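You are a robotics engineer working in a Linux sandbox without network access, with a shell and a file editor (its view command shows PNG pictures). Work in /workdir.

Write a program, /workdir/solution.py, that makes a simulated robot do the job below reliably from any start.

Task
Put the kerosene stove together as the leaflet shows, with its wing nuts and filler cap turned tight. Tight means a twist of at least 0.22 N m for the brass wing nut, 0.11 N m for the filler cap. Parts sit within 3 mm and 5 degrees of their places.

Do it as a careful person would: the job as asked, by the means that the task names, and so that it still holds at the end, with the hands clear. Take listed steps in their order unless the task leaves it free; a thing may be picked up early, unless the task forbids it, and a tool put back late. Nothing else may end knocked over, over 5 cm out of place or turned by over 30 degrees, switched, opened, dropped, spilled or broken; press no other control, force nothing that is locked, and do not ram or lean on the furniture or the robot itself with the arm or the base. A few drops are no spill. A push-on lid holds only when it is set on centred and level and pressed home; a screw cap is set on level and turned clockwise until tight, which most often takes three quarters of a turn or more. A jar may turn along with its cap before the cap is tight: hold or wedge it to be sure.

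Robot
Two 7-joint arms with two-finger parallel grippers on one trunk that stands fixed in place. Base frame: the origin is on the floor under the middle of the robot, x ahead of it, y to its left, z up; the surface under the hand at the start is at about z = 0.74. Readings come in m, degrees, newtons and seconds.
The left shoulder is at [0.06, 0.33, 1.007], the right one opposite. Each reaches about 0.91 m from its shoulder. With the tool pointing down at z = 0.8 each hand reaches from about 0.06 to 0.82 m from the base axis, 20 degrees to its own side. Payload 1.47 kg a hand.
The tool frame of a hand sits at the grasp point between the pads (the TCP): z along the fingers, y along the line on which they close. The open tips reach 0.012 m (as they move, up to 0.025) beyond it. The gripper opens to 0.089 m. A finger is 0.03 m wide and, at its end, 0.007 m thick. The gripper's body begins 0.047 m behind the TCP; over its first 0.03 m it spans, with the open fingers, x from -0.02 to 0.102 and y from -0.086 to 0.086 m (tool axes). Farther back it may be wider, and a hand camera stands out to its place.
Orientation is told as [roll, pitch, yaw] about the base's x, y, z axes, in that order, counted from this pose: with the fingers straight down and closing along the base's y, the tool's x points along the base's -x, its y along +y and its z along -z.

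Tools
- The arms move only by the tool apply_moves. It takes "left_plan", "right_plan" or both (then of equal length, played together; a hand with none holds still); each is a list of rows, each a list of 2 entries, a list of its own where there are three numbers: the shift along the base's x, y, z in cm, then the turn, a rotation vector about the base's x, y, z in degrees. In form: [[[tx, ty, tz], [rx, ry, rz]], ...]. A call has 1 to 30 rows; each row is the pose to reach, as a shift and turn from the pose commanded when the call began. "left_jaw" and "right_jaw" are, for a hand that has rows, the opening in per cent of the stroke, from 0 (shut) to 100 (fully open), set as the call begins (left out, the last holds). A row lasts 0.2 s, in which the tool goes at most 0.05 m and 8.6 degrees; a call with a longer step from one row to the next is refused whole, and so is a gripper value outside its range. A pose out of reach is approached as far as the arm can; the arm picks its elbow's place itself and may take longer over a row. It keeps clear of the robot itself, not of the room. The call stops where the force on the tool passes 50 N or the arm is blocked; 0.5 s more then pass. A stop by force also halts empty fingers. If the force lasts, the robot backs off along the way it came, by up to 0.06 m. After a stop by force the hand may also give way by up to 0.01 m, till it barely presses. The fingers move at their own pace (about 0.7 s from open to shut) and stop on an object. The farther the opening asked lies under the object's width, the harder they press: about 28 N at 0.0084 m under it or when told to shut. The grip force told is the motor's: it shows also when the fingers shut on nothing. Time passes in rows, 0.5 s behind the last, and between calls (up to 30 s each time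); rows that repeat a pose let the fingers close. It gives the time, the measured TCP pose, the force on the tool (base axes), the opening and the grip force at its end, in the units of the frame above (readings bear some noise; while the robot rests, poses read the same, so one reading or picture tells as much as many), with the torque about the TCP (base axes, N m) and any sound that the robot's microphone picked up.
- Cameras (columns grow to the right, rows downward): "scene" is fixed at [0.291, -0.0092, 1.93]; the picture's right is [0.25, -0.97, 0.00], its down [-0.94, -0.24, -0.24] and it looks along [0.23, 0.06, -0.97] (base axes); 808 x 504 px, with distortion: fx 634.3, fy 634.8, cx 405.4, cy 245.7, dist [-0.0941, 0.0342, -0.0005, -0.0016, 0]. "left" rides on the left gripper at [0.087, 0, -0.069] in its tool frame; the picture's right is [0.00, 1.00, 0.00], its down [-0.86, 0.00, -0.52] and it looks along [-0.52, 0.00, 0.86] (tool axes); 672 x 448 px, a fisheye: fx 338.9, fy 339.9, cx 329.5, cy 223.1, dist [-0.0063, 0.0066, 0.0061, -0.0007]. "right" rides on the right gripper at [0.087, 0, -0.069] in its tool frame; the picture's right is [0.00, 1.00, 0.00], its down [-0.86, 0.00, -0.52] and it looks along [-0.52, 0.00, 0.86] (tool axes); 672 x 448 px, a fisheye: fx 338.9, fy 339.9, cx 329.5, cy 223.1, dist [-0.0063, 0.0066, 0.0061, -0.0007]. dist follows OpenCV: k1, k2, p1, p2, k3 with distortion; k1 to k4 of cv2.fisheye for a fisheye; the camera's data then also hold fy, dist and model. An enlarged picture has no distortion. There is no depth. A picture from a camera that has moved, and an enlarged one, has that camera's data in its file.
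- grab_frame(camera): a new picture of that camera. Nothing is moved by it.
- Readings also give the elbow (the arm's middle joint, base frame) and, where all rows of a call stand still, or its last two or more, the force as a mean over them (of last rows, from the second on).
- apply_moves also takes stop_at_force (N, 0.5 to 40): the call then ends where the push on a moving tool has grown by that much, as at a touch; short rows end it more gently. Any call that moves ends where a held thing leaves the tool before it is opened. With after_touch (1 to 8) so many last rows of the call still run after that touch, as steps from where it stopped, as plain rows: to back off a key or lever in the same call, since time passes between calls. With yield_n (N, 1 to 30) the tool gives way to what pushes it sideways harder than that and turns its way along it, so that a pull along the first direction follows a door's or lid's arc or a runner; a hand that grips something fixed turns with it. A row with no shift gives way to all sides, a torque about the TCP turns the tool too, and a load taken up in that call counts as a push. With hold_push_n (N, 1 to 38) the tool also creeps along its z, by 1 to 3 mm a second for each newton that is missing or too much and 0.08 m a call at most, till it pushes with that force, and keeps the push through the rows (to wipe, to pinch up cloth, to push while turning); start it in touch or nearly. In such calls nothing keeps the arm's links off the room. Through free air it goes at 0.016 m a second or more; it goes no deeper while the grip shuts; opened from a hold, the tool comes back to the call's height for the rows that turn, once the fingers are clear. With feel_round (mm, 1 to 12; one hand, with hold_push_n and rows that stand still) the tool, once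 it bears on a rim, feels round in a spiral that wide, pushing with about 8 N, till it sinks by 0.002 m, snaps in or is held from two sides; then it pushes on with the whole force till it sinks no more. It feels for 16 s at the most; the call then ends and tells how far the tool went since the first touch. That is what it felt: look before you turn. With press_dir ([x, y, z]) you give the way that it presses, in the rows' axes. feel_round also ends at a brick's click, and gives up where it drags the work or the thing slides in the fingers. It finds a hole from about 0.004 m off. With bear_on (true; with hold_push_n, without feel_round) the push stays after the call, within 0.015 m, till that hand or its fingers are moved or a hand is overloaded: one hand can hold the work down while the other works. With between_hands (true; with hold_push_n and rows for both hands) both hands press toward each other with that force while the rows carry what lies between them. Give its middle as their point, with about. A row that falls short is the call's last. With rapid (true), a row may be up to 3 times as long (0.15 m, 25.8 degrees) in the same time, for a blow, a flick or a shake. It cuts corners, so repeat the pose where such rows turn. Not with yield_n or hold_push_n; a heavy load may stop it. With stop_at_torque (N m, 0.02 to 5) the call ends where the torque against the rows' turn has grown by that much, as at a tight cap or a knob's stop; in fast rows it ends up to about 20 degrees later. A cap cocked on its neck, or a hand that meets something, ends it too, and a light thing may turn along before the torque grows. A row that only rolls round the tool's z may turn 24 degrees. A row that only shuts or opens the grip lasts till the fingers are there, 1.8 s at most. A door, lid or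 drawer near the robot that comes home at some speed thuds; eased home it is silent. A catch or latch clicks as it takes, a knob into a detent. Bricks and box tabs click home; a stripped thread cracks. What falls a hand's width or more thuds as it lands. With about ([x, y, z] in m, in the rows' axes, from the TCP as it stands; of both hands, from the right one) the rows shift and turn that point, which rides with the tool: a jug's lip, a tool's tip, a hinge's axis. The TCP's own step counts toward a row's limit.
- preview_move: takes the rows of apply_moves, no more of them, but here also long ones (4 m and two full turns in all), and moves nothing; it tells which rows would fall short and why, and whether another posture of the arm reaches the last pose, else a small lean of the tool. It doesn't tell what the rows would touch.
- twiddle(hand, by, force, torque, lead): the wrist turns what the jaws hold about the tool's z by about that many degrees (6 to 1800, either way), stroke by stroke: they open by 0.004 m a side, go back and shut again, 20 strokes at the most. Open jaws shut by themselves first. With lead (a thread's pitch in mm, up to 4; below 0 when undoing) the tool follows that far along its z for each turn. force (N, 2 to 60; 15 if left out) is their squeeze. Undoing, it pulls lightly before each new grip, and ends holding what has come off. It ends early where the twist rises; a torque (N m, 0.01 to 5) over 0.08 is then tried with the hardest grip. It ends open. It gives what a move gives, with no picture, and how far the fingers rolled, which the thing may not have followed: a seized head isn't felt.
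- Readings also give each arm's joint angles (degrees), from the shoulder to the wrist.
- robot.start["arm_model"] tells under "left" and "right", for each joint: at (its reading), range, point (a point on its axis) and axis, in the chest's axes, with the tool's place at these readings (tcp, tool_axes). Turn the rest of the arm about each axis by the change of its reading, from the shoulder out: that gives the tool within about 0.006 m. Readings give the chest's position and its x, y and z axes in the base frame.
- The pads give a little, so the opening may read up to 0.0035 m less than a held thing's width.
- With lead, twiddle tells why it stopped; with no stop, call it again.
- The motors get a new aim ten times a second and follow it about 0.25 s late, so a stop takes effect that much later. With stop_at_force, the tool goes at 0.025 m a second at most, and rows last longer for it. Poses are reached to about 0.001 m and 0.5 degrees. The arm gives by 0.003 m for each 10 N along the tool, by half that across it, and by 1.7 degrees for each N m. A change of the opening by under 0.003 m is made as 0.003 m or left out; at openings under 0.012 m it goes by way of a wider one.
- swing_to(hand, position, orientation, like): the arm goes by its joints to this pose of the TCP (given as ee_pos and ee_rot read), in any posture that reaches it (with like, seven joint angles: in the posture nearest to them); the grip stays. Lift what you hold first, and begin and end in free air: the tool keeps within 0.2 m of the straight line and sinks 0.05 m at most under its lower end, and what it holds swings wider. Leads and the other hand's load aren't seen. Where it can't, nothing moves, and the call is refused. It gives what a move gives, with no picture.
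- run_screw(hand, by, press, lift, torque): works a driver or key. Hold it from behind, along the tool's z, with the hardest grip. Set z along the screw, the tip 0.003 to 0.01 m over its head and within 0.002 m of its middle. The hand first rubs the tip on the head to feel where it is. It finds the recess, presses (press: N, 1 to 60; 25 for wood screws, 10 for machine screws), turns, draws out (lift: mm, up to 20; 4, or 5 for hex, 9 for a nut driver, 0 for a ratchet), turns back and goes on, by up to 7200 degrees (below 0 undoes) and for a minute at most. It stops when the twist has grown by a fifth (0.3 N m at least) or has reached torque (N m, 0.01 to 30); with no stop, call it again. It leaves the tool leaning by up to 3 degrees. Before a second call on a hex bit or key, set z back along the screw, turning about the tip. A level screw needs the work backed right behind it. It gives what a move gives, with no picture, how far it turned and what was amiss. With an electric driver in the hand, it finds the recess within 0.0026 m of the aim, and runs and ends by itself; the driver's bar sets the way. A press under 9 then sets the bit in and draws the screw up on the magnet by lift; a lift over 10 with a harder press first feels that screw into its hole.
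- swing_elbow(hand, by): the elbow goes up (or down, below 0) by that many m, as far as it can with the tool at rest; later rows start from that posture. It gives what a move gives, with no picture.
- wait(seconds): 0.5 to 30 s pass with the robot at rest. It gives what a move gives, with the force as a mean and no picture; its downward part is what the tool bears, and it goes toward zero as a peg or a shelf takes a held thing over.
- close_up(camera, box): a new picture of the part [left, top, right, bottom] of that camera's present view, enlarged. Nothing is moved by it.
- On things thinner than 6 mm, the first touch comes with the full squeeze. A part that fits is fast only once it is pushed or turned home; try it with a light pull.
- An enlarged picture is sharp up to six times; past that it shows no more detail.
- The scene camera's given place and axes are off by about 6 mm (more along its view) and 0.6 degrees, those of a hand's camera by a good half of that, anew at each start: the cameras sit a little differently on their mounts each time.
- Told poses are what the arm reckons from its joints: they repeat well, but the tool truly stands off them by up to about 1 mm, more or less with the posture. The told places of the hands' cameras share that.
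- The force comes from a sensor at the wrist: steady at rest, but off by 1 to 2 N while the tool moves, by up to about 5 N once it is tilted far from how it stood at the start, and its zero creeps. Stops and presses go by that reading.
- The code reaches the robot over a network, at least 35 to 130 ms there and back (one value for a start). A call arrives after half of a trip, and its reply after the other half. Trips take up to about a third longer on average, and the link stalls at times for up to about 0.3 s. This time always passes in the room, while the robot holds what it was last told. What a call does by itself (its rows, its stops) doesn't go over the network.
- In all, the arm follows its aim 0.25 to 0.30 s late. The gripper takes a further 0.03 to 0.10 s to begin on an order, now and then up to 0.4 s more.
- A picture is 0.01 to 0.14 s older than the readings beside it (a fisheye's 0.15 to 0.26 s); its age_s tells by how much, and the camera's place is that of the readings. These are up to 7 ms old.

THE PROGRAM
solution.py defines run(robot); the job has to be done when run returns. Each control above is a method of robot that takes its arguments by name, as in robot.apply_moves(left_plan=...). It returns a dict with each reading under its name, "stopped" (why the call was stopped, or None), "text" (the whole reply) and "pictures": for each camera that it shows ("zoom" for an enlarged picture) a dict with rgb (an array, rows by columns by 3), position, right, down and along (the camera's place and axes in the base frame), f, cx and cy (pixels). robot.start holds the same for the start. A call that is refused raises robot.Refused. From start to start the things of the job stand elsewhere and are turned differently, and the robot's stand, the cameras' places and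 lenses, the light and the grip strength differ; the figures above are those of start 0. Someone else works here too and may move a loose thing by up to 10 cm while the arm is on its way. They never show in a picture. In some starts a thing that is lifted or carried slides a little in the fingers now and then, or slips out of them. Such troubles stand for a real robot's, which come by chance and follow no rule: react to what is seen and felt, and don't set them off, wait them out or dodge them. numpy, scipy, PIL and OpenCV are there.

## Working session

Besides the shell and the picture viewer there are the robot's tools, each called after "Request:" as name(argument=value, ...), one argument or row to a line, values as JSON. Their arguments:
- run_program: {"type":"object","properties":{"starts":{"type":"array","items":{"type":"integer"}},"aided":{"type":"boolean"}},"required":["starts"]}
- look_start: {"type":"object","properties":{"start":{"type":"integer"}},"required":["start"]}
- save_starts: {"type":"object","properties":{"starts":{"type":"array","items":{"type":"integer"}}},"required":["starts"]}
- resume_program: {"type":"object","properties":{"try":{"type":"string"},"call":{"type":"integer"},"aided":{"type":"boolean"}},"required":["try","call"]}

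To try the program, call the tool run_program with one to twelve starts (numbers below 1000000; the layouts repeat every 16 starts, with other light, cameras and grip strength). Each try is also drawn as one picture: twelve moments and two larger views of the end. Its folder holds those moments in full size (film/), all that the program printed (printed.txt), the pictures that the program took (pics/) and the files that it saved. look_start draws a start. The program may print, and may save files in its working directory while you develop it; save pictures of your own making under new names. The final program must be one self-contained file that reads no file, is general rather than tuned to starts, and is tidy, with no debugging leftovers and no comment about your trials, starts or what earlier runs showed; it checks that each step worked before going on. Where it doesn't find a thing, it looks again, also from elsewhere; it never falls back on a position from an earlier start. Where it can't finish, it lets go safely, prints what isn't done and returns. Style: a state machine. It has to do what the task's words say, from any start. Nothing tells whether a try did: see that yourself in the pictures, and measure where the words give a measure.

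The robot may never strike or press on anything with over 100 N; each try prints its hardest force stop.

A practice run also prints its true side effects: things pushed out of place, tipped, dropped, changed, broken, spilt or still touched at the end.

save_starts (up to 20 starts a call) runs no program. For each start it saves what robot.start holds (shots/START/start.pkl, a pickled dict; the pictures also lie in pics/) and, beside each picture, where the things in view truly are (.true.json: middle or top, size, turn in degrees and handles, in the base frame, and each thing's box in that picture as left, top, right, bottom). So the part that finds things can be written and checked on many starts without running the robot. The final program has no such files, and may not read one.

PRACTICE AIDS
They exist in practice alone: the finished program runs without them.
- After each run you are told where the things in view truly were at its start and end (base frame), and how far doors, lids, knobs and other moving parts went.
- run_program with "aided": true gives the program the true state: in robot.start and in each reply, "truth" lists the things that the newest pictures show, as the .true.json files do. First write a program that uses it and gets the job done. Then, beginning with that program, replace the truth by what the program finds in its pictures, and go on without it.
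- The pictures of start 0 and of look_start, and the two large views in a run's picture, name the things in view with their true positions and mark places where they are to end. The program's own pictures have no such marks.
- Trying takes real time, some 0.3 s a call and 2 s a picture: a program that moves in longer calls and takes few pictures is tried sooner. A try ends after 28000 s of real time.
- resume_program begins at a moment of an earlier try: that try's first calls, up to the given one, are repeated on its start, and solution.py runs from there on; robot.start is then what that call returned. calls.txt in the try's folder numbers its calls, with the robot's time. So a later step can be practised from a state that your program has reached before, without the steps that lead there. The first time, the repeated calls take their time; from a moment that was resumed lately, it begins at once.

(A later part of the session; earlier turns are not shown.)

```bash
cd /workdir && ls && wc -l src/*.py && grep -n "def park" -A 60 src/e_bench.py
```

```text
bak
dev
log.txt
pics
runs
shots
solution.py
src
start0
v
   342 src/a_geometry.py
   339 src/b_parts.py
   511 src/c_vision.py
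   242 src/d_arm.py
   174 src/e_bench.py
   369 src/f_planner.py
   673 src/g_task.py
  2650 total
141:    def park(self, arm):
142-        if not arm.is_at(arm.rest_pose):
143-            self.move(arm, arm.rest_pose)
144-
145-    def travel(self, arm, goal, opening=None):
146-        """Moves one hand, with the other one out of the way.
147-
148-        Rows may twist the shoulder where the upper arm passes upright, so from rest it leans over by a swing.
149-        If the wrist winds up at the same time they may throw the elbow out; an empty hand then goes by way of rest.
150-        """
151-        for other in self.arms:
152-            if other is not arm:
153-                self.park(other)
154-        now, then = arm.joints(np.array([arm.aim, goal]))[0]
155-        forward = then[1] > 0
156-        awkward = arm.twisted or (now[1] > 0 and not forward and then[6] < -85)
157-        if not arm.reaches_as_it_is(shifted(goal, z=0.1)) if arm.load else awkward or arm.is_at(arm.rest_pose):
158-            self.park(arm)
159-            if arm.twisted or not forward:
160-                arm.swing(arm.round_shoulder(0, 0.31, REST_HEIGHT))
161-            if forward:
162-                arm.swing(arm.round_shoulder(0, 0.53, REST_HEIGHT))
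163-        self.move(arm, goal, opening)
164-
165-    def viewpoints(self, arm, point, distances):
166-        """Free poses from which the hand's camera faces the point, with the camera's lean from upright for each."""
167-        grid = np.array(list(itertools.product(range(0, 360, 20), (-15, 0, 15, 30, 45), (-25, 0, 25), distances)))
168-        poses = tool_pose((0, 0, 0), grid[:, 2], grid[:, 1], grid[:, 0])
169-        cameras = poses @ CAMERA
170-        poses[:, :3, 3] = point - grid[:, 3:] * cameras[:, :3, 2] - cameras[:, :3, 3]
171-        poses = poses[(arm.room(poses) > 8) & (poses[:, 2, 3] > TABLE + 0.14)]
172-        if len(poses):
173-            poses = poses[self.clearance(arm, poses, arm.opening, self.obstacles(arm)) >= ROOMY]
174-        return poses, tilt(poses @ CAMERA)
```

```bash
cd /workdir && cat src/d_arm.py
```

```text
# -------------------------------------------------------------------------------------------------- arms

STROKE = 0.089
REST_HEIGHT = 1.16
ARM_RADIUS = 0.045
CAMERA = frame((0.087, 0, -0.069), pitch=-31.17) @ frame(yaw=90)


def straight(start, end, step=0.04, turn=8.0):
    """Poses along the straight way from one pose to another."""
    shift, rotation = step_between(start, end)
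    count = max(1, math.ceil(length(shift) / step), math.ceil(length(rotation) / turn))
    poses = np.array([twist(np.r_[0, 0, 0, rotation * (index + 1) / count]) @ start for index in range(count)])
    poses[:, :3, 3] = start[:3, 3] + shift * np.arange(1, count + 1)[:, None] / count
    return poses


class Link:
    """The robot and its newest readings."""

    def __init__(self, robot):
        self.robot, self.readings = robot, dict(robot.start)

    def call(self, control, **arguments):
        try:
            reply = getattr(self.robot, control)(**arguments)
        except self.robot.Refused as refusal:
            raise Trouble(f"{control} was refused: {refusal}") from None
        self.readings.update(reply)
        return reply


@dataclass
class Load:
    """What a hand holds, with its pose in the tool frame: now, and as it was taken."""
    thing: Thing
    pose: np.ndarray
    grip: Grip
    taken: np.ndarray = None


class Arm:
    """One arm with its gripper and camera."""

    UPPER, FOREARM, HAND = (0.293, 0.0525), (0.3425, 0.0775), (0.247, 0.076)

    def __init__(self, link, side):
        self.link, self.side = link, side
        self.outward = 1 if side == "left" else -1
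        self.shoulder = np.array([0.06, 0.33 * self.outward, 1.007])
        self.aim = self.pose
        self.mount = np.eye(4)
        self.white = None
        self.lens = View(link.readings["pictures"][side], None, self.mount, None)
        self.load = None

    def reading(self, name):
        return np.array(self.link.readings[f"{self.side}_{name}"], float)

    @property
    def pose(self):
        return tool_pose(self.reading("ee_pos"), *self.reading("ee_rot"))

    @property
    def opening(self):
        return float(self.reading("width"))

    @property
    def yaw(self):
        return tool_angles(self.aim)[2]

    @property
    def holding(self):
        """Whether the load is still between the fingers, as it was taken or by another of its grips."""
        if not self.load or self.opening < 1.5 * MM:
            return False
        return (abs(self.opening - self.load.grip.width) < LOOSE
                or any(abs(self.opening - grip.width) < MM for grip in LIES[self.load.thing.kind][0].grips))

    def posture(self, poses):
        """With the elbow up: the wrist's place from the shoulder, the forearm's direction, and the arm's angles."""
        along = poses[..., :3, 2]
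        hub = poses[..., :3, 3] - self.HAND[0] * along - self.shoulder
        upper, lower = math.hypot(*self.UPPER), math.hypot(*self.FOREARM)
        kinks = math.atan2(*self.UPPER[::-1]), math.atan2(*self.FOREARM[::-1])
        forearm = unit(hub * (1, 1, 0))
        for _ in range(10):
            wrist = hub - self.HAND[1] * unit(forearm - dot(forearm, along)[..., None] * along)
            reach, heading = length(wrist), np.arctan2(wrist[..., 1], wrist[..., 0])
            elbow = np.arccos(np.clip((upper ** 2 + lower ** 2 - reach ** 2) / (2 * upper * lower), -1, 1)) - sum(kinks)
            lift = (np.arctan2(length(wrist[..., :2]), wrist[..., 2]) - kinks[0]
                    - np.arccos(np.clip((upper ** 2 + reach ** 2 - lower ** 2) / (2 * upper * reach), -1, 1)))
            slope = lift + np.pi - elbow
            forearm = np.stack([np.sin(slope) * np.cos(heading), np.sin(slope) * np.sin(heading), np.cos(slope)], -1)
        return wrist, forearm, (heading, lift, elbow)

    def forearm(self, poses):
        """For each pose, the middles of balls that cover the wrist and the near half of the forearm."""
        wrist, forearm, _ = self.posture(poses[:, None])
        hinge = unit(np.cross(forearm, poses[:, None, :3, 2]))
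        back, aside = np.array(list(itertools.product(span(0, 0.18, 0.03), span(-0.05, 0.05, 0.025)))).T[..., None]
        return self.shoulder + wrist - back * forearm + aside * hinge

    def joints(self, poses):
        """The joint angles that give the poses with the elbow straight up, and the room that joints and body leave."""
        across, along = poses[..., :3, 0], poses[..., :3, 2]
        hub = poses[..., :3, 3] - self.HAND[0] * along - self.shoulder
        wrist, forearm, (heading, lift, elbow) = self.posture(poses)
        offset, longest = unit(hub - wrist), math.hypot(*self.UPPER) + math.hypot(*self.FOREARM)
        normal = np.stack([-np.sin(heading), np.cos(heading), 0 * heading], -1)
        hinge = unit(np.cross(forearm, along))
        roll = np.arctan2(dot(np.cross(normal, hinge), forearm), dot(normal, hinge))
        bend = np.arccos(np.clip(dot(forearm, along), -1, 1))
        spin = np.arctan2(dot(np.cross(offset, across), along), dot(offset, across))
        angles = np.degrees(np.stack([heading, lift, 0 * lift, np.pi - elbow, roll, bend, spin], -1))
        room = np.min([(longest - 0.006 - length(wrist)) * 400, (length(wrist[..., :2]) - 0.12) * 400,
                       174 - angles[..., 3], angles[..., 5] - 12, 110 - np.abs(angles[..., 4]),
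                       152 - np.abs(angles[..., 6]), 110 - np.abs(angles[..., 0]),
                       (length((hub + self.shoulder) * (1, 0.4, 0)) - 0.1) * 400,
                       (length(hub[..., :2] + (0, 2 * self.shoulder[1])) - 0.25) * 250], 0)
        return angles * np.where(np.arange(7) % 2, 1, -self.outward), room

    def room(self, poses):
        """Roughly how many degrees the tightest joint has to spare at each pose; below zero it is out of reach."""
        return self.joints(poses)[1]

    def within_reach(self, pose, room):
        """The pose, drawn in toward the shoulder or pushed out from it until the joints have that much room."""
        outward = unit((pose[:3, 3] - self.shoulder) * (1, 1, 0))
        poses = frame(np.array(sorted(span(-0.2, 0.12, 0.005), key=abs))[:, None] * outward) @ pose
        return poses[np.argmax((self.room(poses) >= room) & self.reaches_as_it_is(poses))]

    def swept(self, waypoints, step, turn):
        """Poses along the way through the waypoints, going round the shoulder and never past the wrist's stop."""
        offset, angles = waypoints[:, :3, 3] - self.shoulder, tool_angles(waypoints)
        spin = wrap(angles[:, 2] - bearing(offset) - 180)
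        knots = np.column_stack([bearing(offset), length(offset[:, :2]), offset[:, 2], angles[:, :2], spin])
        shares = np.linspace(0, len(knots) - 1, 60 * len(knots) - 59)
        for _ in range(2):
            heading, radius, height, roll, pitch, spin = (np.interp(shares, range(len(knots)), k) for k in knots.T)
            offset = np.c_[radius * np.cos(np.radians(heading)), radius * np.sin(np.radians(heading)), height]
            poses = tool_pose(self.shoulder + offset, roll, pitch, spin + heading + 180)
            shifts, turns = step_between(poses[:-1], poses[1:])
            rows = np.r_[0, np.cumsum(np.maximum(length(shifts) / step, length(turns) / turn) + 1e-9)]
            shares = np.interp(np.linspace(0, rows[-1], math.ceil(rows[-1]) + 1), rows, shares)
        return poses[1:]

    def follow(self, poses, opening=None, **options):
        """Goes through the poses, one a row; tells why the robot stopped on the way, if it did."""
        poses = np.reshape(poses, (-1, 4, 4))
        if opening is not None:
            options[f"{self.side}_jaw"] = float(np.clip(100 * opening / STROKE, 0, 100))
        while len(poses):
            shifts, turns = step_between(self.aim, poses[:30])
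            for index in range(1, len(turns)):
                if length(turns[index] - turns[index - 1]) > 180:
                    turns[index] *= 1 - 360 / length(turns[index])
            count = max(1, int(np.argmax(np.r_[length(turns), 360] > 200)))
            rows = [[(100 * shift).tolist(), turn.tolist()] for shift, turn in zip(shifts[:count], turns[:count])]
            stopped = self.link.call("apply_moves", **{f"{self.side}_plan": rows}, **options)["stopped"]
            self.aim, poses = poses[count - 1], poses[count:]
            if stopped or not self.is_at(self.aim):
                self.aim = self.pose
                return stopped or "it fell short"
        return None

    def is_at(self, pose):
        shift, turn = step_between(self.pose, pose)
        return length(shift) < 8 * MM and length(turn) < 5

    @property
    def twisted(self):
        """Whether the shoulder has wound itself up, so that its first joint may soon reach a stop."""
        return abs(self.reading("joint angles")[0] - self.joints(self.pose)[0][0]) > 70

    def reaches_as_it_is(self, poses):
        """Whether the poses need no other posture: on a twisted shoulder the elbow can't go to the side."""
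        hub = poses[..., :3, 3] - self.HAND[0] * poses[..., :3, 2] - self.shoulder
        return self.twisted * np.hypot(hub[..., 1], length(hub[..., ::2]) - self.UPPER[0]) < 0.425

    def go(self, pose):
        return self.follow(straight(self.aim, pose, 0.015))

    def touch(self, *poses, step=5 * MM):
        """Goes slowly from pose to pose; tells whether it met something on the way."""
        legs = [straight(*ends, step) for ends in itertools.pairwise([self.aim, *poses])]
        return bool(self.follow(np.vstack(legs), stop_at_force=4.0))

    def set_jaws(self, opening):
        self.follow(self.aim, opening)

    def line_up(self, pose):
        if self.touch(pose):
            raise Trouble(f"the {self.side} hand was stopped while lining up")

    def roll(self, pose, angle, pace, **options):
        """Takes up the pose, then turns the wrist clockwise by the angle, at most by pace in a row."""
        poses = pose @ frame(yaw=span(0, angle, pace))
        return self.follow([*straight(self.aim, pose), *poses[1:], poses[-1]], **options)

    def rise(self, height):
        """Goes straight up, by as much of the height as is within reach."""
        poses = straight(self.aim, shifted(self.aim, z=height), 0.02)
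        poses = poses[:max(1, int(np.argmin(np.r_[self.room(poses), -np.inf] > min(0, self.room(self.aim) - 1))))]
        return self.follow([*poses, poses[-1]])

    def swing(self, pose):
        """Goes by the joints to a pose in free air, into the posture with the elbow up."""
        reply = self.link.call("swing_to", hand=self.side, position=pose[:3, 3].tolist(),
                               orientation=tool_angles(pose).tolist(), like=self.joints(pose)[0].tolist())
        self.aim = self.pose if reply["stopped"] else pose
        if reply["stopped"]:
            raise Trouble(f"the {self.side} arm was stopped in a swing ({reply['stopped']})")

    @property
    def rest_pose(self):
        return self.round_shoulder(22, 0.31, REST_HEIGHT)

    def round_shoulder(self, heading, radius, height, pitch=0.0):
        """A pose with the camera on the far side; the heading counts toward the arm's own side."""
        heading *= self.outward
        return tool_pose((*(self.shoulder[:2] + polar(radius, heading)), height), 0, pitch, heading + 180)

    def hand(self, pose=None, opening=None):
        shape = hand_shape(self.opening if opening is None else opening)
        return Thing("hand", shape, self.pose if pose is None else pose)

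    def look(self, points=None, margin=0.0):
        """A picture from the hand's camera: the whole view, or an enlarged one of the points with a margin."""
        if points is None:
            picture = self.link.call("grab_frame", camera=self.side)["pictures"][self.side]
            return View(picture, self.hand(), self.mount, self.white)
        seen = carry(inverse(self.pose @ CAMERA @ self.mount), points)
        pixels, size, border = self.lens.pixels(seen), self.lens.size, 8 + margin * self.lens.focal / length(seen).min()
        low, high = np.clip(pixels.min(0) - border, 0, size), np.clip(pixels.max(0) + border, 0, size)
        half = np.clip((high - low).max() / 2, 45, size.min() / 2)
        middle = np.clip((low + high) / 2, half, size - half)
        box = [int(value) for value in (*(middle - half), *(middle + half))]
        picture = self.link.call("close_up", camera=self.side, box=box)["pictures"]["zoom"]
        return View(picture, self.hand(), self.mount, self.white)
```

```bash
cd /workdir && dev/build.sh && sed -n 1,145p src/e_bench.py; cat dev/exp_late.py; cat dev/build.sh
```

```text
# ------------------------------------------------------------------------------------ the table and paths

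ROOMY = 0.03
HEADROOM = TABLE + 0.265


def hull(points):
    return cv2.convexHull(points[:, :2].astype(np.float32))[:, 0]


def footprint(*things):
    return hull(np.vstack([thing.skin for thing in things]))


def outside(outline, point):
    """How far the point lies outside the outline; inside it is below zero."""
    return -cv2.pointPolygonTest(outline, (float(point[0]), float(point[1])), True)


def gap(one, other):
    return min(outside(outline, point) for outline, points in ((one, other), (other, one)) for point in points)


class Bench:
    """What stands where, and the ways round it.

    The parts' common outline lies on the table, and neither the leaflet nor a wall stands within it.
    """

    def __init__(self, arms):
        self.arms = arms
        self.things = []
        self.holders = {}
        self.stake_out(np.float32([(0.1, -0.3), (0.7, -0.3), (0.7, 0.4), (0.1, 0.4)]))

    def stake_out(self, outline):
        """Notes the outline, and how far back and to the sides the hands may go."""
        xs, ys = np.linspace(outline, np.roll(outline, 1, 0), 30).reshape(-1, 2).T
        self.outline, self.across = outline, span(ys.min(), ys.max(), 0.02)
        self.back = np.where(np.abs(ys - self.across[:, None]) < 0.15, xs, 0).max(1) + 0.09
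        self.sides = min(ys.min() - 0.22, -0.6), max(ys.max() + 0.22, 0.6)

    def all(self, kind):
        return [thing for thing in self.things if thing.kind == kind]

    @property
    def tank(self):
        return self.all("tank")[0]

    def others(self, *left_out):
        return [thing for thing in self.things if thing not in left_out]

    def contents(self, holder):
        return [part for part in self.holders if self.holders[part] is holder]

    def put(self, thing, pose):
        """Notes a thing's pose; what sits in or on it goes along."""
        for part in self.contents(thing):
            part.pose = pose @ inverse(thing.pose) @ part.pose
        thing.pose = pose

    def loose(self, kind):
        return [thing for thing in self.all(kind) if self.holders.get(thing) is not self.tank]

    def forget(self, thing):
        for part in (*self.contents(thing), thing):
            self.things.remove(part)
            self.holders.pop(part, None)

    def clearance(self, arm, poses, opening, obstacles, load=None):
        """How near forearm, hand and load come to anything at each pose; only the fingertips may near the table."""
        skin = hand_shape(opening).skin
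        body = np.flatnonzero(skin[:, 2] < -0.015)
        if load:
            shape = load.thing.shape
            skin = np.vstack([skin, carry(load.pose, shape.skin[::max(1, len(shape.skin) // 600)])])
        points = carry(poses, skin)
        x, y, z = np.moveaxis(points, -1, 0).copy()
        nearest = np.maximum(np.interp(y, self.across, self.back) - x, z - HEADROOM).clip(max=ROOMY)
        nearest = np.minimum(nearest, np.minimum(y - self.sides[0], self.sides[1] - y)) - (z < TABLE - 2 * MM)
        for thing in obstacles:
            low, high = thing.extent(ROOMY)
            near = (z < high[2]) & (y > low[1]) & (y < high[1]) & (x > low[0]) & (x < high[0])
            if near.any():
                nearest[near] = np.minimum(nearest[near], thing.distance(points[near], ROOMY))
        nearest[:, body] -= 2.5 * MM * (nearest[:, body] < ROOMY)
        nearest[:, body] = np.minimum(nearest[:, body], z[:, body] - TABLE - 8 * MM)
        balls = arm.forearm(poses)
        gaps = [thing.distance(balls, ARM_RADIUS + ROOMY) - ARM_RADIUS
                for thing in obstacles if thing.extent(ARM_RADIUS + ROOMY)[1][2] > balls[..., 2].min()]
        return np.hstack([nearest, *gaps]).min(-1)

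    def obstacles(self, arm):
        return self.others(arm.load and arm.load.thing) + [other.hand() for other in self.arms if other is not arm]

    def route(self, arm, ends, opening, obstacles, load):
        """The rows of a way from one end to the other, up, across and down, or None if none is free.

        In need, a leaning hand draws back as it climbs.
        """
        clearance = functools.partial(self.clearance, arm, opening=opening, obstacles=obstacles, load=load)
        slack, tightest = clearance(ends), min(0, arm.room(ends).min() - 1)

        def ways():
            low, high = np.sort(ends[:, 2, 3])
            if length(ends[1, :2, 3] - ends[0, :2, 3]) < 0.05:
                yield ends
            heights = [*np.arange(high, 1.24, 0.035), *span(high, low, 0.05)[1:]]
            for back, height, room in itertools.product((0, 0.1)[:1 + (tilt(ends).max() > 12)], heights, (2, 15)):
                climbs = [[arm.within_reach(shifted(end, *-back * end[:2, 2], share * max(0, height - end[2, 3])),
                                            share * room) for share in (0.25, 0.5, 0.75, 1)] for end in ends]
                across = arm.swept(np.array([climb[-1] for climb in climbs]), 0.15, 40)[:-1]
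                yield np.array([ends[0], *climbs[0], *(arm.within_reach(pose, room) for pose in across),
                                *climbs[1][::-1], ends[1]])

        for way in ways():
            poses = arm.swept(way, 0.015, 6)
            allowed = [room + 0.2 * (length(shifts[:, :2]) + 2 * MM * length(turns))
                       for room, (shifts, turns) in zip(slack, (step_between(poses, end) for end in ends))]
            needed = np.minimum(np.min(allowed, 0), ROOMY) - 3 * MM
            if arm.room(poses).min() >= tightest and all(
                    (clearance(poses[part::4]) >= needed[part::4]).all() for part in range(min(4, len(poses)))):
                pace = load.grip.pace if load else 1
                return arm.swept(way, 0.04 * pace, 8 * pace)
        return None

    def move(self, arm, goal, opening=None):
        """Takes the hand, and what it holds, to the goal, if need be by way of its rest pose."""
        widest, obstacles = max(arm.opening, opening or 0), self.obstacles(arm)
        for stops in ([arm.aim, goal], [arm.aim, arm.rest_pose, goal]):
            legs = [self.route(arm, np.array(ends), widest, obstacles, arm.load) for ends in itertools.pairwise(stops)]
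            if all(leg is not None for leg in legs):
                stopped = arm.follow(np.vstack([*legs, goal[None]]), opening)
                if stopped:
                    raise Trouble(f"the {arm.side} hand was stopped on its way ({stopped})")
                return
        raise NoWay(f"the {arm.side} hand has no free way")

    def park(self, arm):
        if not arm.is_at(arm.rest_pose):
            self.move(arm, arm.rest_pose)

    def travel(self, arm, goal, opening=None):

def staged(robot,path,tank,done,lost,forget=()):
    b=restore(path+'/surveyed',robot); B=b.bench; t=B.tank
    for a in b.arms: a.aim=a.pose
    if tank: t.pose=frame((*tank[:2],t.position[2]),yaw=tank[2])
    for _ in range(done):
        seat=b.seats.pop(0)
        if not B.loose(seat.kind): B.things.append(Thing(seat.kind,SHAPES[seat.kind],np.eye(4)))
        p=B.loose(seat.kind)[0]; p.pose=t.pose@seat.pose(); B.holders[p]=t
    k=b.seats[0].kind
    for kind in (k,*forget):
        for p in B.loose(kind): B.forget(p)
    b.lost=Thing(k,SHAPES[k],frame((*lost,TABLE)))
    b.look_for_tank()
    return b
def go(b,state,until=0):
    _t1=_time.time()
    while state is not State.END:
        if state in(State.PLAN,State.SEEK) and (len(b.seats)<=until or _time.time()-_t1>560): state=State.FINISH
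        try: state=getattr(b,state.value)()
        except Trouble as t:
            print(f'Setback: {t}.'); b.setbacks+=1
            if state in (State.FETCH,State.PICK,State.SLIDE,State.SHOVE,State.AIM,State.INSERT): b.planner.failures.append(b.errand)
            state=State.RECOVER if b.setbacks<5 else State.FINISH
def run(robot):
    T=robot.start['time']
    if T<700: go(staged(robot,'075_start187',(.609,.171,-90),5,(.65,.3),('nut','cap')),State.SEEK,11)
    elif T>2000: go(staged(robot,'076_start190',(.6175,.213,-93.6),15,(.45,0.0)),State.SEEK)
    else:
        b=staged(robot,'077_start194',(.619,.107,-173),15,(.47,.05)); b.seek()
        if FORCE: b.errand=b.planner.make_room(b.bench.loose('nut')[0]); go(b,State.SHOVE)
        else: go(b,State.PLAN)
    robot.grab_frame(camera='scene')
FORCE=True
#!/bin/bash
# build.sh extra.py : library + experiment
cd /workdir
cat src/[a-y]_*.py > dev/lib.py
cat dev/lib.py "$@" > solution.py
```

```bash
cd /workdir && cat src/g_task.py | sed -n 1,400p
```

```text
# ----------------------------------------------------------------------------------------------- the job

WORKSPACE = ((0.16, -0.62), (0.92, 0.74))
STATIONS = (((20, 0.42, 20), (15, 0.62, 35), (-25, 0.62, 35), (-45, 0.44, 20), (-10, 0.40, 15)),
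            ((24, 0.35, 5), (15, 0.53, 25), (-5, 0.68, 30), (-42, 0.62, 25), (-30, 0.34, 5)))
PARTS = {"tank": 1, "plate": 1, "pan ring": 1, "chimney": 1, "wide sleeve": 1, "narrow sleeve": 1, "spreader": 1,
         "rack": 1, "cap": 1, "dipstick": 1, "nut": 3, "wick": 6}
PECKS = [(0, 0)] + [polar(radius * MM, heading + side) for radius, headings in
                    ((1.7, (0, 60, 120)), (3, (30, 150, 90)), (4.5, (0,))) for heading in headings for side in (0, 180)]
PATIENCE = 8


class State(Enum):
    SURVEY = "survey"
    SEEK = "seek"
    PLAN = "plan"
    FETCH = "fetch"
    PICK = "pick"
    SLIDE = "slide"
    SHOVE = "shove"
    AIM = "aim"
    INSERT = "insert"
    RELEASE = "release"
    CHECK = "check"
    TIGHTEN = "tighten"
    INSPECT = "inspect"
    RESEAT = "reseat"
    RECOVER = "recover"
    FINISH = "finish"
    END = "end"


class Builder:
    """The state machine. Each state is a method that gives the next state or raises Trouble."""

    def __init__(self, robot):
        self.link = Link(robot)
        self.arms = [Arm(self.link, side) for side in ("left", "right")]
        self.bench = Bench(self.arms)
        self.planner = Planner(self.bench)
        self.seats = list(LEAFLET)
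        self.surveyed = False
        self.placed = None
        self.errand = None
        self.lost = None
        self.riding = None
        self.inspections_left = 4
        self.scans = 0
        self.setbacks = 0
        self.rounds = 0
        self.misses = 0

    def run(self):
        state = State.SURVEY
        while state is not State.END:
            try:
                state = getattr(self, state.value)()
            except Trouble as trouble:
                print(f"Setback: {trouble}.")
                self.setbacks += 1
                if state in (State.FETCH, State.PICK, State.SLIDE, State.SHOVE, State.AIM, State.INSERT):
                    self.planner.failures.append(self.errand)
                state = State.RECOVER if self.setbacks < PATIENCE + 3 else State.FINISH

    # Looking

    def survey(self):
        """Looks over the table with both hands, sets their cameras right on the tank and finds the parts."""
        for arm in self.arms[::-1]:
            arm.rise(max(0.0, 1.12 - arm.aim[2, 3]))
        for arm in sorted(self.arms, key=lambda arm: -arm.outward * arm.aim[1, 3]):
            arm.swing(arm.rest_pose)
        views = self.scan()
        found = search("tank", *LOOKS["tank"], sum(views.values(), []), [], WORKSPACE)
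        if not found:
            raise Trouble("the tank isn't to be seen")
        self.bench.things = [found[0][1]]
        for arm in self.arms[::-1]:
            self.calibrate(arm, views[arm])
        self.discover(sum(views.values(), []), WORKSPACE)
        self.bench.stake_out(footprint(*self.bench.things))
        self.surveyed = True
        return State.SEEK

    def scan(self):
        """Each hand's views of the whole table, from other places than the time before."""
        views, stations = {arm: [] for arm in self.arms}, STATIONS[self.scans % len(STATIONS)]
        self.scans += 1
        for arm in self.arms:
            for heading, radius, pitch in stations:
                self.bench.travel(arm, arm.round_shoulder(heading, radius, 1.10, pitch), STROKE)
                views[arm].append(arm.look())
            if arm.white is None:
                arm.white = table_colour(views[arm])
            for view in views[arm]:
                view.white = arm.white
        return views

    def calibrate(self, arm, views):
        """Finds how the hand's camera sits on its mount from views of the tank from several sides.

        From afar the tank looks much the same after a sixth of a turn; these near views tell which way round it is.
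        """
        tank = self.bench.tank
        poses, leans = self.bench.viewpoints(arm, tank.middle, np.array([0.26, 0.32]) + 0.03 * (self.setbacks % 2))
        poses = poses[(leans < 52) & (poses[:, 2, 3] > HEADROOM)]
        close = []
        if len(poses):
            turns = Rotation.from_matrix(poses[:, :3, :3])
            spins = arm.joints(poses)[0][:, 6]
            chosen = [int(np.argmin(spins))]
            for _ in range(3):
                chosen.append(int(np.argmax(np.min([(turns * turns[index].inv()).magnitude() for index in chosen], 0))))
            for index in sorted(set(chosen), key=lambda index: spins[index]):
                self.bench.travel(arm, poses[index])
                close.append(arm.look(tank.edges))
        close += clearest(views, tank.middle + (0, 0, 0.01), [])
        fits = [fit_mount(tank.at(tank.pose @ frame(yaw=yaw)), close, arm.mount) for yaw in range(0, 360, 60)]
        pose, mount, match = max(fits, key=lambda fitted: fitted[2].share)
        if match.share < max(SEEN, CLEAR - 0.05 - 0.1 * self.setbacks):
            raise Trouble(f"the {arm.side} camera doesn't show the tank clearly")
        tank.pose, arm.mount = pose, mount
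        for view in views:
            view.pose = view.told @ mount

    def missing(self, kind):
        return PARTS[kind] - len(self.bench.all(kind))

    def discover(self, views, window):
        """Adds the missing parts that the views show within the window; in doubt a close look decides."""
        for kind in filter(self.missing, PARTS):
            for score, thing in self.candidates(kind, views, window):
                astray = outside(self.bench.outline, thing.position) > (0.15 if self.surveyed else 0.3)
                if self.missing(kind) and not astray and (score >= SURE and not self.surveyed or self.confirm(thing)):
                    self.bench.things.append(thing)

    def candidates(self, kind, views, window):
        """What may be missing parts of a kind, each with its score.

        At first the wicks are in the rack. Once the work is under way, a part may have fallen over, or on to another.
        """
        def best(*places):
            found = [entry for area, ledge in places for looks in LOOKS[kind][:None if self.surveyed else 1]
                     for entry in search(kind, looks, views, self.bench.things, area, self.missing(kind), ledge)]
            return sorted(found, key=lambda entry: -entry[0])[:self.missing(kind) + 3]

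        if self.surveyed or kind != "wick":
            yield from best((window, None))
        if self.surveyed and self.missing(kind) and SHAPES[kind].reach < 0.05:
            yield from best(*((around(other.position, other.shape.radius), other.position[2] + LEDGES[other.kind] * MM)
                              for other in self.bench.things if other.kind in LEDGES and other.standing))

    def confirm(self, thing):
        """Whether close looks show the thing about where it seems to be; notes how it lies there."""
        views = self.look_round(thing.middle, (0.2, 0.26, 0.34), thing.skin, 2)
        thing.pose = find_lie(thing, views, self.bench.things)[0]
        matches = [fit_at_rest(thing, [view], self.bench.things)[1] for view in views]
        poorest = min((match.share for match in matches if match.shown >= 15), default=0)
        enough = any(match.count > 0.3 * len(view.visible_edges(thing, [])) for match, view in zip(matches, views))
        return poorest >= PLAIN and enough and not overlaps(thing, self.bench.things)

    def take_stock(self, rack):
        """Looks at the rack from near by, and notes the wicks in it."""
        for wick in self.bench.contents(rack):
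            self.bench.forget(wick)
        views = self.look_round(rack.position, points=np.vstack([rack.edges, rack.edges + (0, 0, 0.04)]))
        rack.pose = find_near(rack, views, self.bench.others(rack))[0]
        for wick in wicks_in(rack, views, self.bench.things)[:self.missing("wick")]:
            self.bench.things.append(wick)
            self.bench.holders[wick] = rack
        self.discover(views, around(rack.position, 0.17))

    def seek(self):
        """Looks for missing parts: in the rack, round the place where one was lost, then over the whole table."""
        lost = self.lost
        for arm in self.outlooks(lost.top, (0.32, 0.4)) if lost is self.bench.tank else []:
            self.look_at_stove(arm.look())
        for rack in self.bench.all("rack") if self.missing("wick") else []:
            self.take_stock(rack)
        if lost and self.missing(lost.kind):
            place = lost.spot[:3, 3]
            self.discover(self.look_round(place), around(place, 0.2))
            if self.missing(lost.kind) and self.confirm(lost):
                self.bench.things.append(lost)
        if any(map(self.missing, PARTS)):
            views, outline = sum(self.scan().values(), []), self.bench.outline
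            self.forget_the_absent(views)
            self.discover(views, (outline.min(0) - 0.15, outline.max(0) + 0.15))
        if lost and not self.missing(lost.kind):
            self.lost = None
        return State.PLAN

    def forget_the_absent(self, views):
        for thing in self.bench.others(self.bench.tank, *self.bench.holders):
            others = self.bench.others(thing, *self.bench.contents(thing))
            match = fit_at_rest(thing, clearest(views, thing.top, others), others)[1]
            if match.share < SEEN / 2 and match.shown >= 20:
                self.bench.forget(thing)

    def look_round(self, point, distances=(0.32, 0.4), points=None, count=3):
        """Views of a place from different sides, enlarged to the points if any are given."""
        return [arm.look(points, 0.015) for arm in itertools.islice(self.outlooks(point, distances), count)]

    def outlooks(self, point, distances):
        """Takes the nearer hand to one pose after another that shows the point from above; gives the hand at each."""
        arm = min(self.arms, key=lambda arm: length(arm.shoulder - point))
        poses, leans = self.bench.viewpoints(arm, point, distances)
        blockers = [thing for thing in self.bench.things if thing.distance(point[None])[0] > MM]
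        leans = leans + 30 * hidden(point, (poses @ CAMERA)[:, :3, 3], blockers)
        poses = poses[leans < max(35, leans.min(initial=90) + 10)]
        eyes, chosen = (poses @ CAMERA)[:, :3, 3], []
        for _ in range(min(4, len(poses))):
            apart = np.min([length(eyes - eyes[index]) for index in chosen] or [-length(eyes - point)], 0)
            chosen.append(int(np.argmax(apart)))
            try:
                self.bench.travel(arm, poses[chosen[-1]], STROKE)
            except NoWay:
                continue
            yield arm

    def locate(self, thing, view, enough=SEEN):
        """Where the view shows a thing, which may have been moved with all that is on it; or None."""
        parts = self.bench.contents(thing)
        whole, others = thing.joined(parts), self.bench.others(thing, *parts)
        pose, match = fit(whole, [view], others, reaches=COARSE)
        if match.share < PLAIN + 0.05 and thing.kind == "tank":
            moved, better = search_stove(whole, [thing, *parts], view, others)
            if better.share > match.share + 0.1:
                pose, match = moved, better
        if match.share >= enough:
            return pose
        if match.shown < 20 or thing.kind == "tank":
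            return None
        looks = min(LOOKS[thing.kind], key=lambda looks: abs(looks.slant - lean(thing.pose)))
        for score, found in search(thing.kind, looks, [view], others, around(thing.position, 0.13)):
            if score >= SURE:
                turn = bearing(found.pose[:3, 0]) - bearing(thing.pose[:3, 0])
                return found.pose @ frame(yaw=wrap(turn, thing.shape.period or 360) - turn)
        return None

    def review(self, view, point):
        """Checks the things round the point against the view; tells whether one of them stands elsewhere."""
        moved = False
        for thing in self.bench.others(*self.bench.holders, *(arm.load.thing for arm in self.arms if arm.load)):
            near = length(thing.position[:2] - point[:2]) < (0.2 if self.setbacks else 0.12) + thing.shape.radius
            enough = CLEAR if thing is self.bench.tank else SEEN
            pose = self.locate(thing, view, enough) if near and view.inside(view.project(thing.middle)) else None
            if pose is not None and length(thing.at(pose).middle - thing.middle) > max(6 * MM, thing.shape.reach / 12):
                print(f"The {thing.kind} stands elsewhere now.")
                self.bench.put(thing, pose)
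                moved = True
        return moved

    def lose(self, thing):
        """Notes that a thing has to be looked for; the tank is kept in mind for all that sits on it."""
        self.lost = thing
        if thing is not self.bench.tank:
            self.bench.forget(thing)

    # Moving parts

    def plan(self):
        self.rounds += 1
        if not self.seats or self.setbacks >= PATIENCE or self.rounds > 5 * PATIENCE:
            return State.FINISH
        if not self.placed and not self.bench.loose(self.seats[0].kind):
            print(f"Looking again for the {self.seats[0].kind}.")
            self.setbacks += 1
            return State.SEEK
        first = self.planner.fetch_tank_near()
        if self.placed and not first:
            return State.TIGHTEN
        if self.seats[0].kind == "pan ring" and self.inspections_left and not first:
            return State.INSPECT
        errand = first or self.planner.next_errand(self.seats[0])
        if not errand:
            self.lose(self.bench.loose(self.seats[0].kind)[0])
            raise Trouble(f"no hand can bring the {self.seats[0].kind} to its place")
        if errand.seat is not ON_THE_TABLE:
            errand.goal = inverse(self.bench.tank.pose) @ errand.goal
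        self.errand, self.misses = errand, 0
        return State.FETCH if errand.grip.width else State.SHOVE

    @property
    def target(self):
        """Where the errand's part is to go; a seat goes along with the tank."""
        return self.errand.goal if self.errand.seat is ON_THE_TABLE else self.bench.tank.pose @ self.errand.goal

    def fetch(self):
        """Takes the hand over the part and looks where it really is."""
        thing, arm, grip = self.errand.thing, self.errand.arm, self.errand.grip
        self.bench.travel(arm, shifted(thing.pose @ grip.pose, z=grip.lift), grip.opening)
        if self.review(arm.look(), thing.position):
            return State.PLAN
        pose, match = find_near(thing, [arm.look(thing.skin)], self.bench.others(thing))
        if match.share < SEEN:
            self.lose(thing)
            raise Trouble(f"the {thing.kind} isn't where it was")
        shift, turn = step_between(thing.pose, pose)
        self.bench.put(thing, pose)
        return State.PICK if length(shift) < 6 * MM and length(turn) < 12 else State.PLAN

    def pick(self):
        thing, arm, grip = self.errand.thing, self.errand.arm, self.errand.grip
        goal = thing.pose @ grip.pose
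        before = goal @ frame((0, 0, -grip.thrust))
        arm.line_up(shifted(before, z=grip.lift))
        arm.touch(before, shifted(goal, z=-grip.sink))
        if arm.aim[2, 3] > goal[2, 3] + 2.5 * MM:
            self.planner.blocked[arm].append(goal)
            raise Trouble(f"the hand met something on its way down to the {thing.kind}")
        arm.set_jaws(0)
        if abs(arm.opening - grip.width) > min(LOOSE, grip.tolerance * (1 + self.setbacks)):
            raise Trouble(f"the fingers didn't close on the {thing.kind} as they should")
        held = inverse(arm.pose) @ thing.pose
        held[1, 3] = inverse(grip.pose)[1, 3]
        arm.load = Load(thing, held, grip, held)
        if grip.draws:
            return State.SLIDE
        stopped = arm.follow([shifted(arm.aim, z=grip.lift * share) for share in (0.05, 0.15, 0.3, 0.5, 0.75, 1, 1)])
        if not arm.holding:
            arm.load = None
            self.lose(thing)
        if stopped or not arm.load:
            raise Trouble(f"the {thing.kind} didn't come up with the hand")
        self.bench.holders.pop(thing, None)
        return State.AIM

    def slide(self):
        """Draws a thing along the table, and looks how it has swung about the fingers."""
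        thing, arm = self.errand.thing, self.errand.arm
        load, arm.load = arm.load, None
        poses = drawn(arm.aim @ load.pose, self.target) @ inverse(load.pose)
        room = min(4, arm.room(poses[[0, -1]]).min())
        stopped = arm.follow([arm.within_reach(pose, room) for pose in poses], stop_at_force=25)
        self.bench.put(thing, shifted(self.target, *(arm.pose @ load.pose - self.target)[:2, 3]))
        pads = frame((arm.pose @ frame((0, 0, 11 * MM)))[:3, 3])
        arm.set_jaws(load.grip.opening)
        arm.rise(load.grip.lift)
        if thing is self.bench.tank:
            self.look_for_tank()
        else:
            view, others = arm.look(), self.bench.others(thing, *self.bench.contents(thing))
            pose, match = find_near(best_place(thing, [view], others, span(-45, 45, 0.5), about=pads), [view], others)
            pose = pose if match.share >= SEEN else self.locate(thing, view)
            if pose is not None:
                self.bench.put(thing, pose)
        if stopped:
            raise Trouble(f"the {thing.kind} wouldn't slide ({stopped})")
        return State.PLAN

    def shove(self):
        """Pushes the tank along the table with the shut fingers, and looks where it has come to stand."""
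        tank, arm, grip = self.errand.thing, self.errand.arm, self.errand.grip
        start, shift = tank.pose @ grip.pose, self.target[:2, 3] - tank.position[:2]
        self.bench.travel(arm, shifted(start, z=grip.lift), grip.opening)
        if arm.touch(start):
            self.planner.blocked[arm].append(start)
            raise Trouble("the hand met something on its way down beside the tank")
        push = straight(start, shifted(start, *RUN_UP * unit(shift) + shift), 5 * MM)
        stopped = arm.follow([*push, *push[[-1] * 4], *push[::-1], start], stop_at_force=35)
        arm.go(start)
        self.bench.put(tank, self.target)
        arm.rise(grip.lift)
        self.look_for_tank()
        if stopped:
            raise Trouble(f"the tank wouldn't slide ({stopped})")
        return State.PLAN

    def look_for_tank(self):
        tank = self.bench.tank
        for arm in self.outlooks(tank.top, (0.32, 0.4)):
            pose = self.locate(tank, arm.look())
            if pose is not None:
                self.bench.put(tank, pose)
                break

    def aim(self):
        """Carries the part over its place, and looks how it sits in the fingers and where the tank stands."""
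        thing, arm, seat = self.errand.thing, self.errand.arm, self.errand.seat
        clear = max(seat.hover, 236 - seat.level) if seat is not ON_THE_TABLE else seat.hover
        heights = np.linspace(clear, seat.hover, 8) * MM
        above = [shifted(self.target @ inverse(arm.load.pose), z=height) for height in heights]
        self.bench.travel(arm, next((pose for pose in above if arm.room(pose) > 2), above[-1]))
        thing.pose = arm.pose @ arm.load.pose
        if seat is not ON_THE_TABLE:
            if not self.look_at_stove(arm.look()):
                raise Trouble("the tank isn't where it was")
            self.bench.move(arm, shifted(self.target @ inverse(arm.load.pose), z=seat.hover * MM))
        elif self.review(arm.look(), self.target[:3, 3]):
            self.misses += 1
            raise Trouble(f"things have moved where the {thing.kind} was to be put down")
        thing.pose = arm.pose @ arm.load.pose
        mouth = thing.at(shifted(self.target, z=seat.entry * MM))
        view = arm.look(np.vstack([thing.skin, mouth.skin]))
        if not (self.look_at_load(arm, view) or seat is ON_THE_TABLE) or not arm.holding:
            raise Trouble(f"the {thing.kind} isn't to be seen in the fingers")
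        if seat is not ON_THE_TABLE:
```

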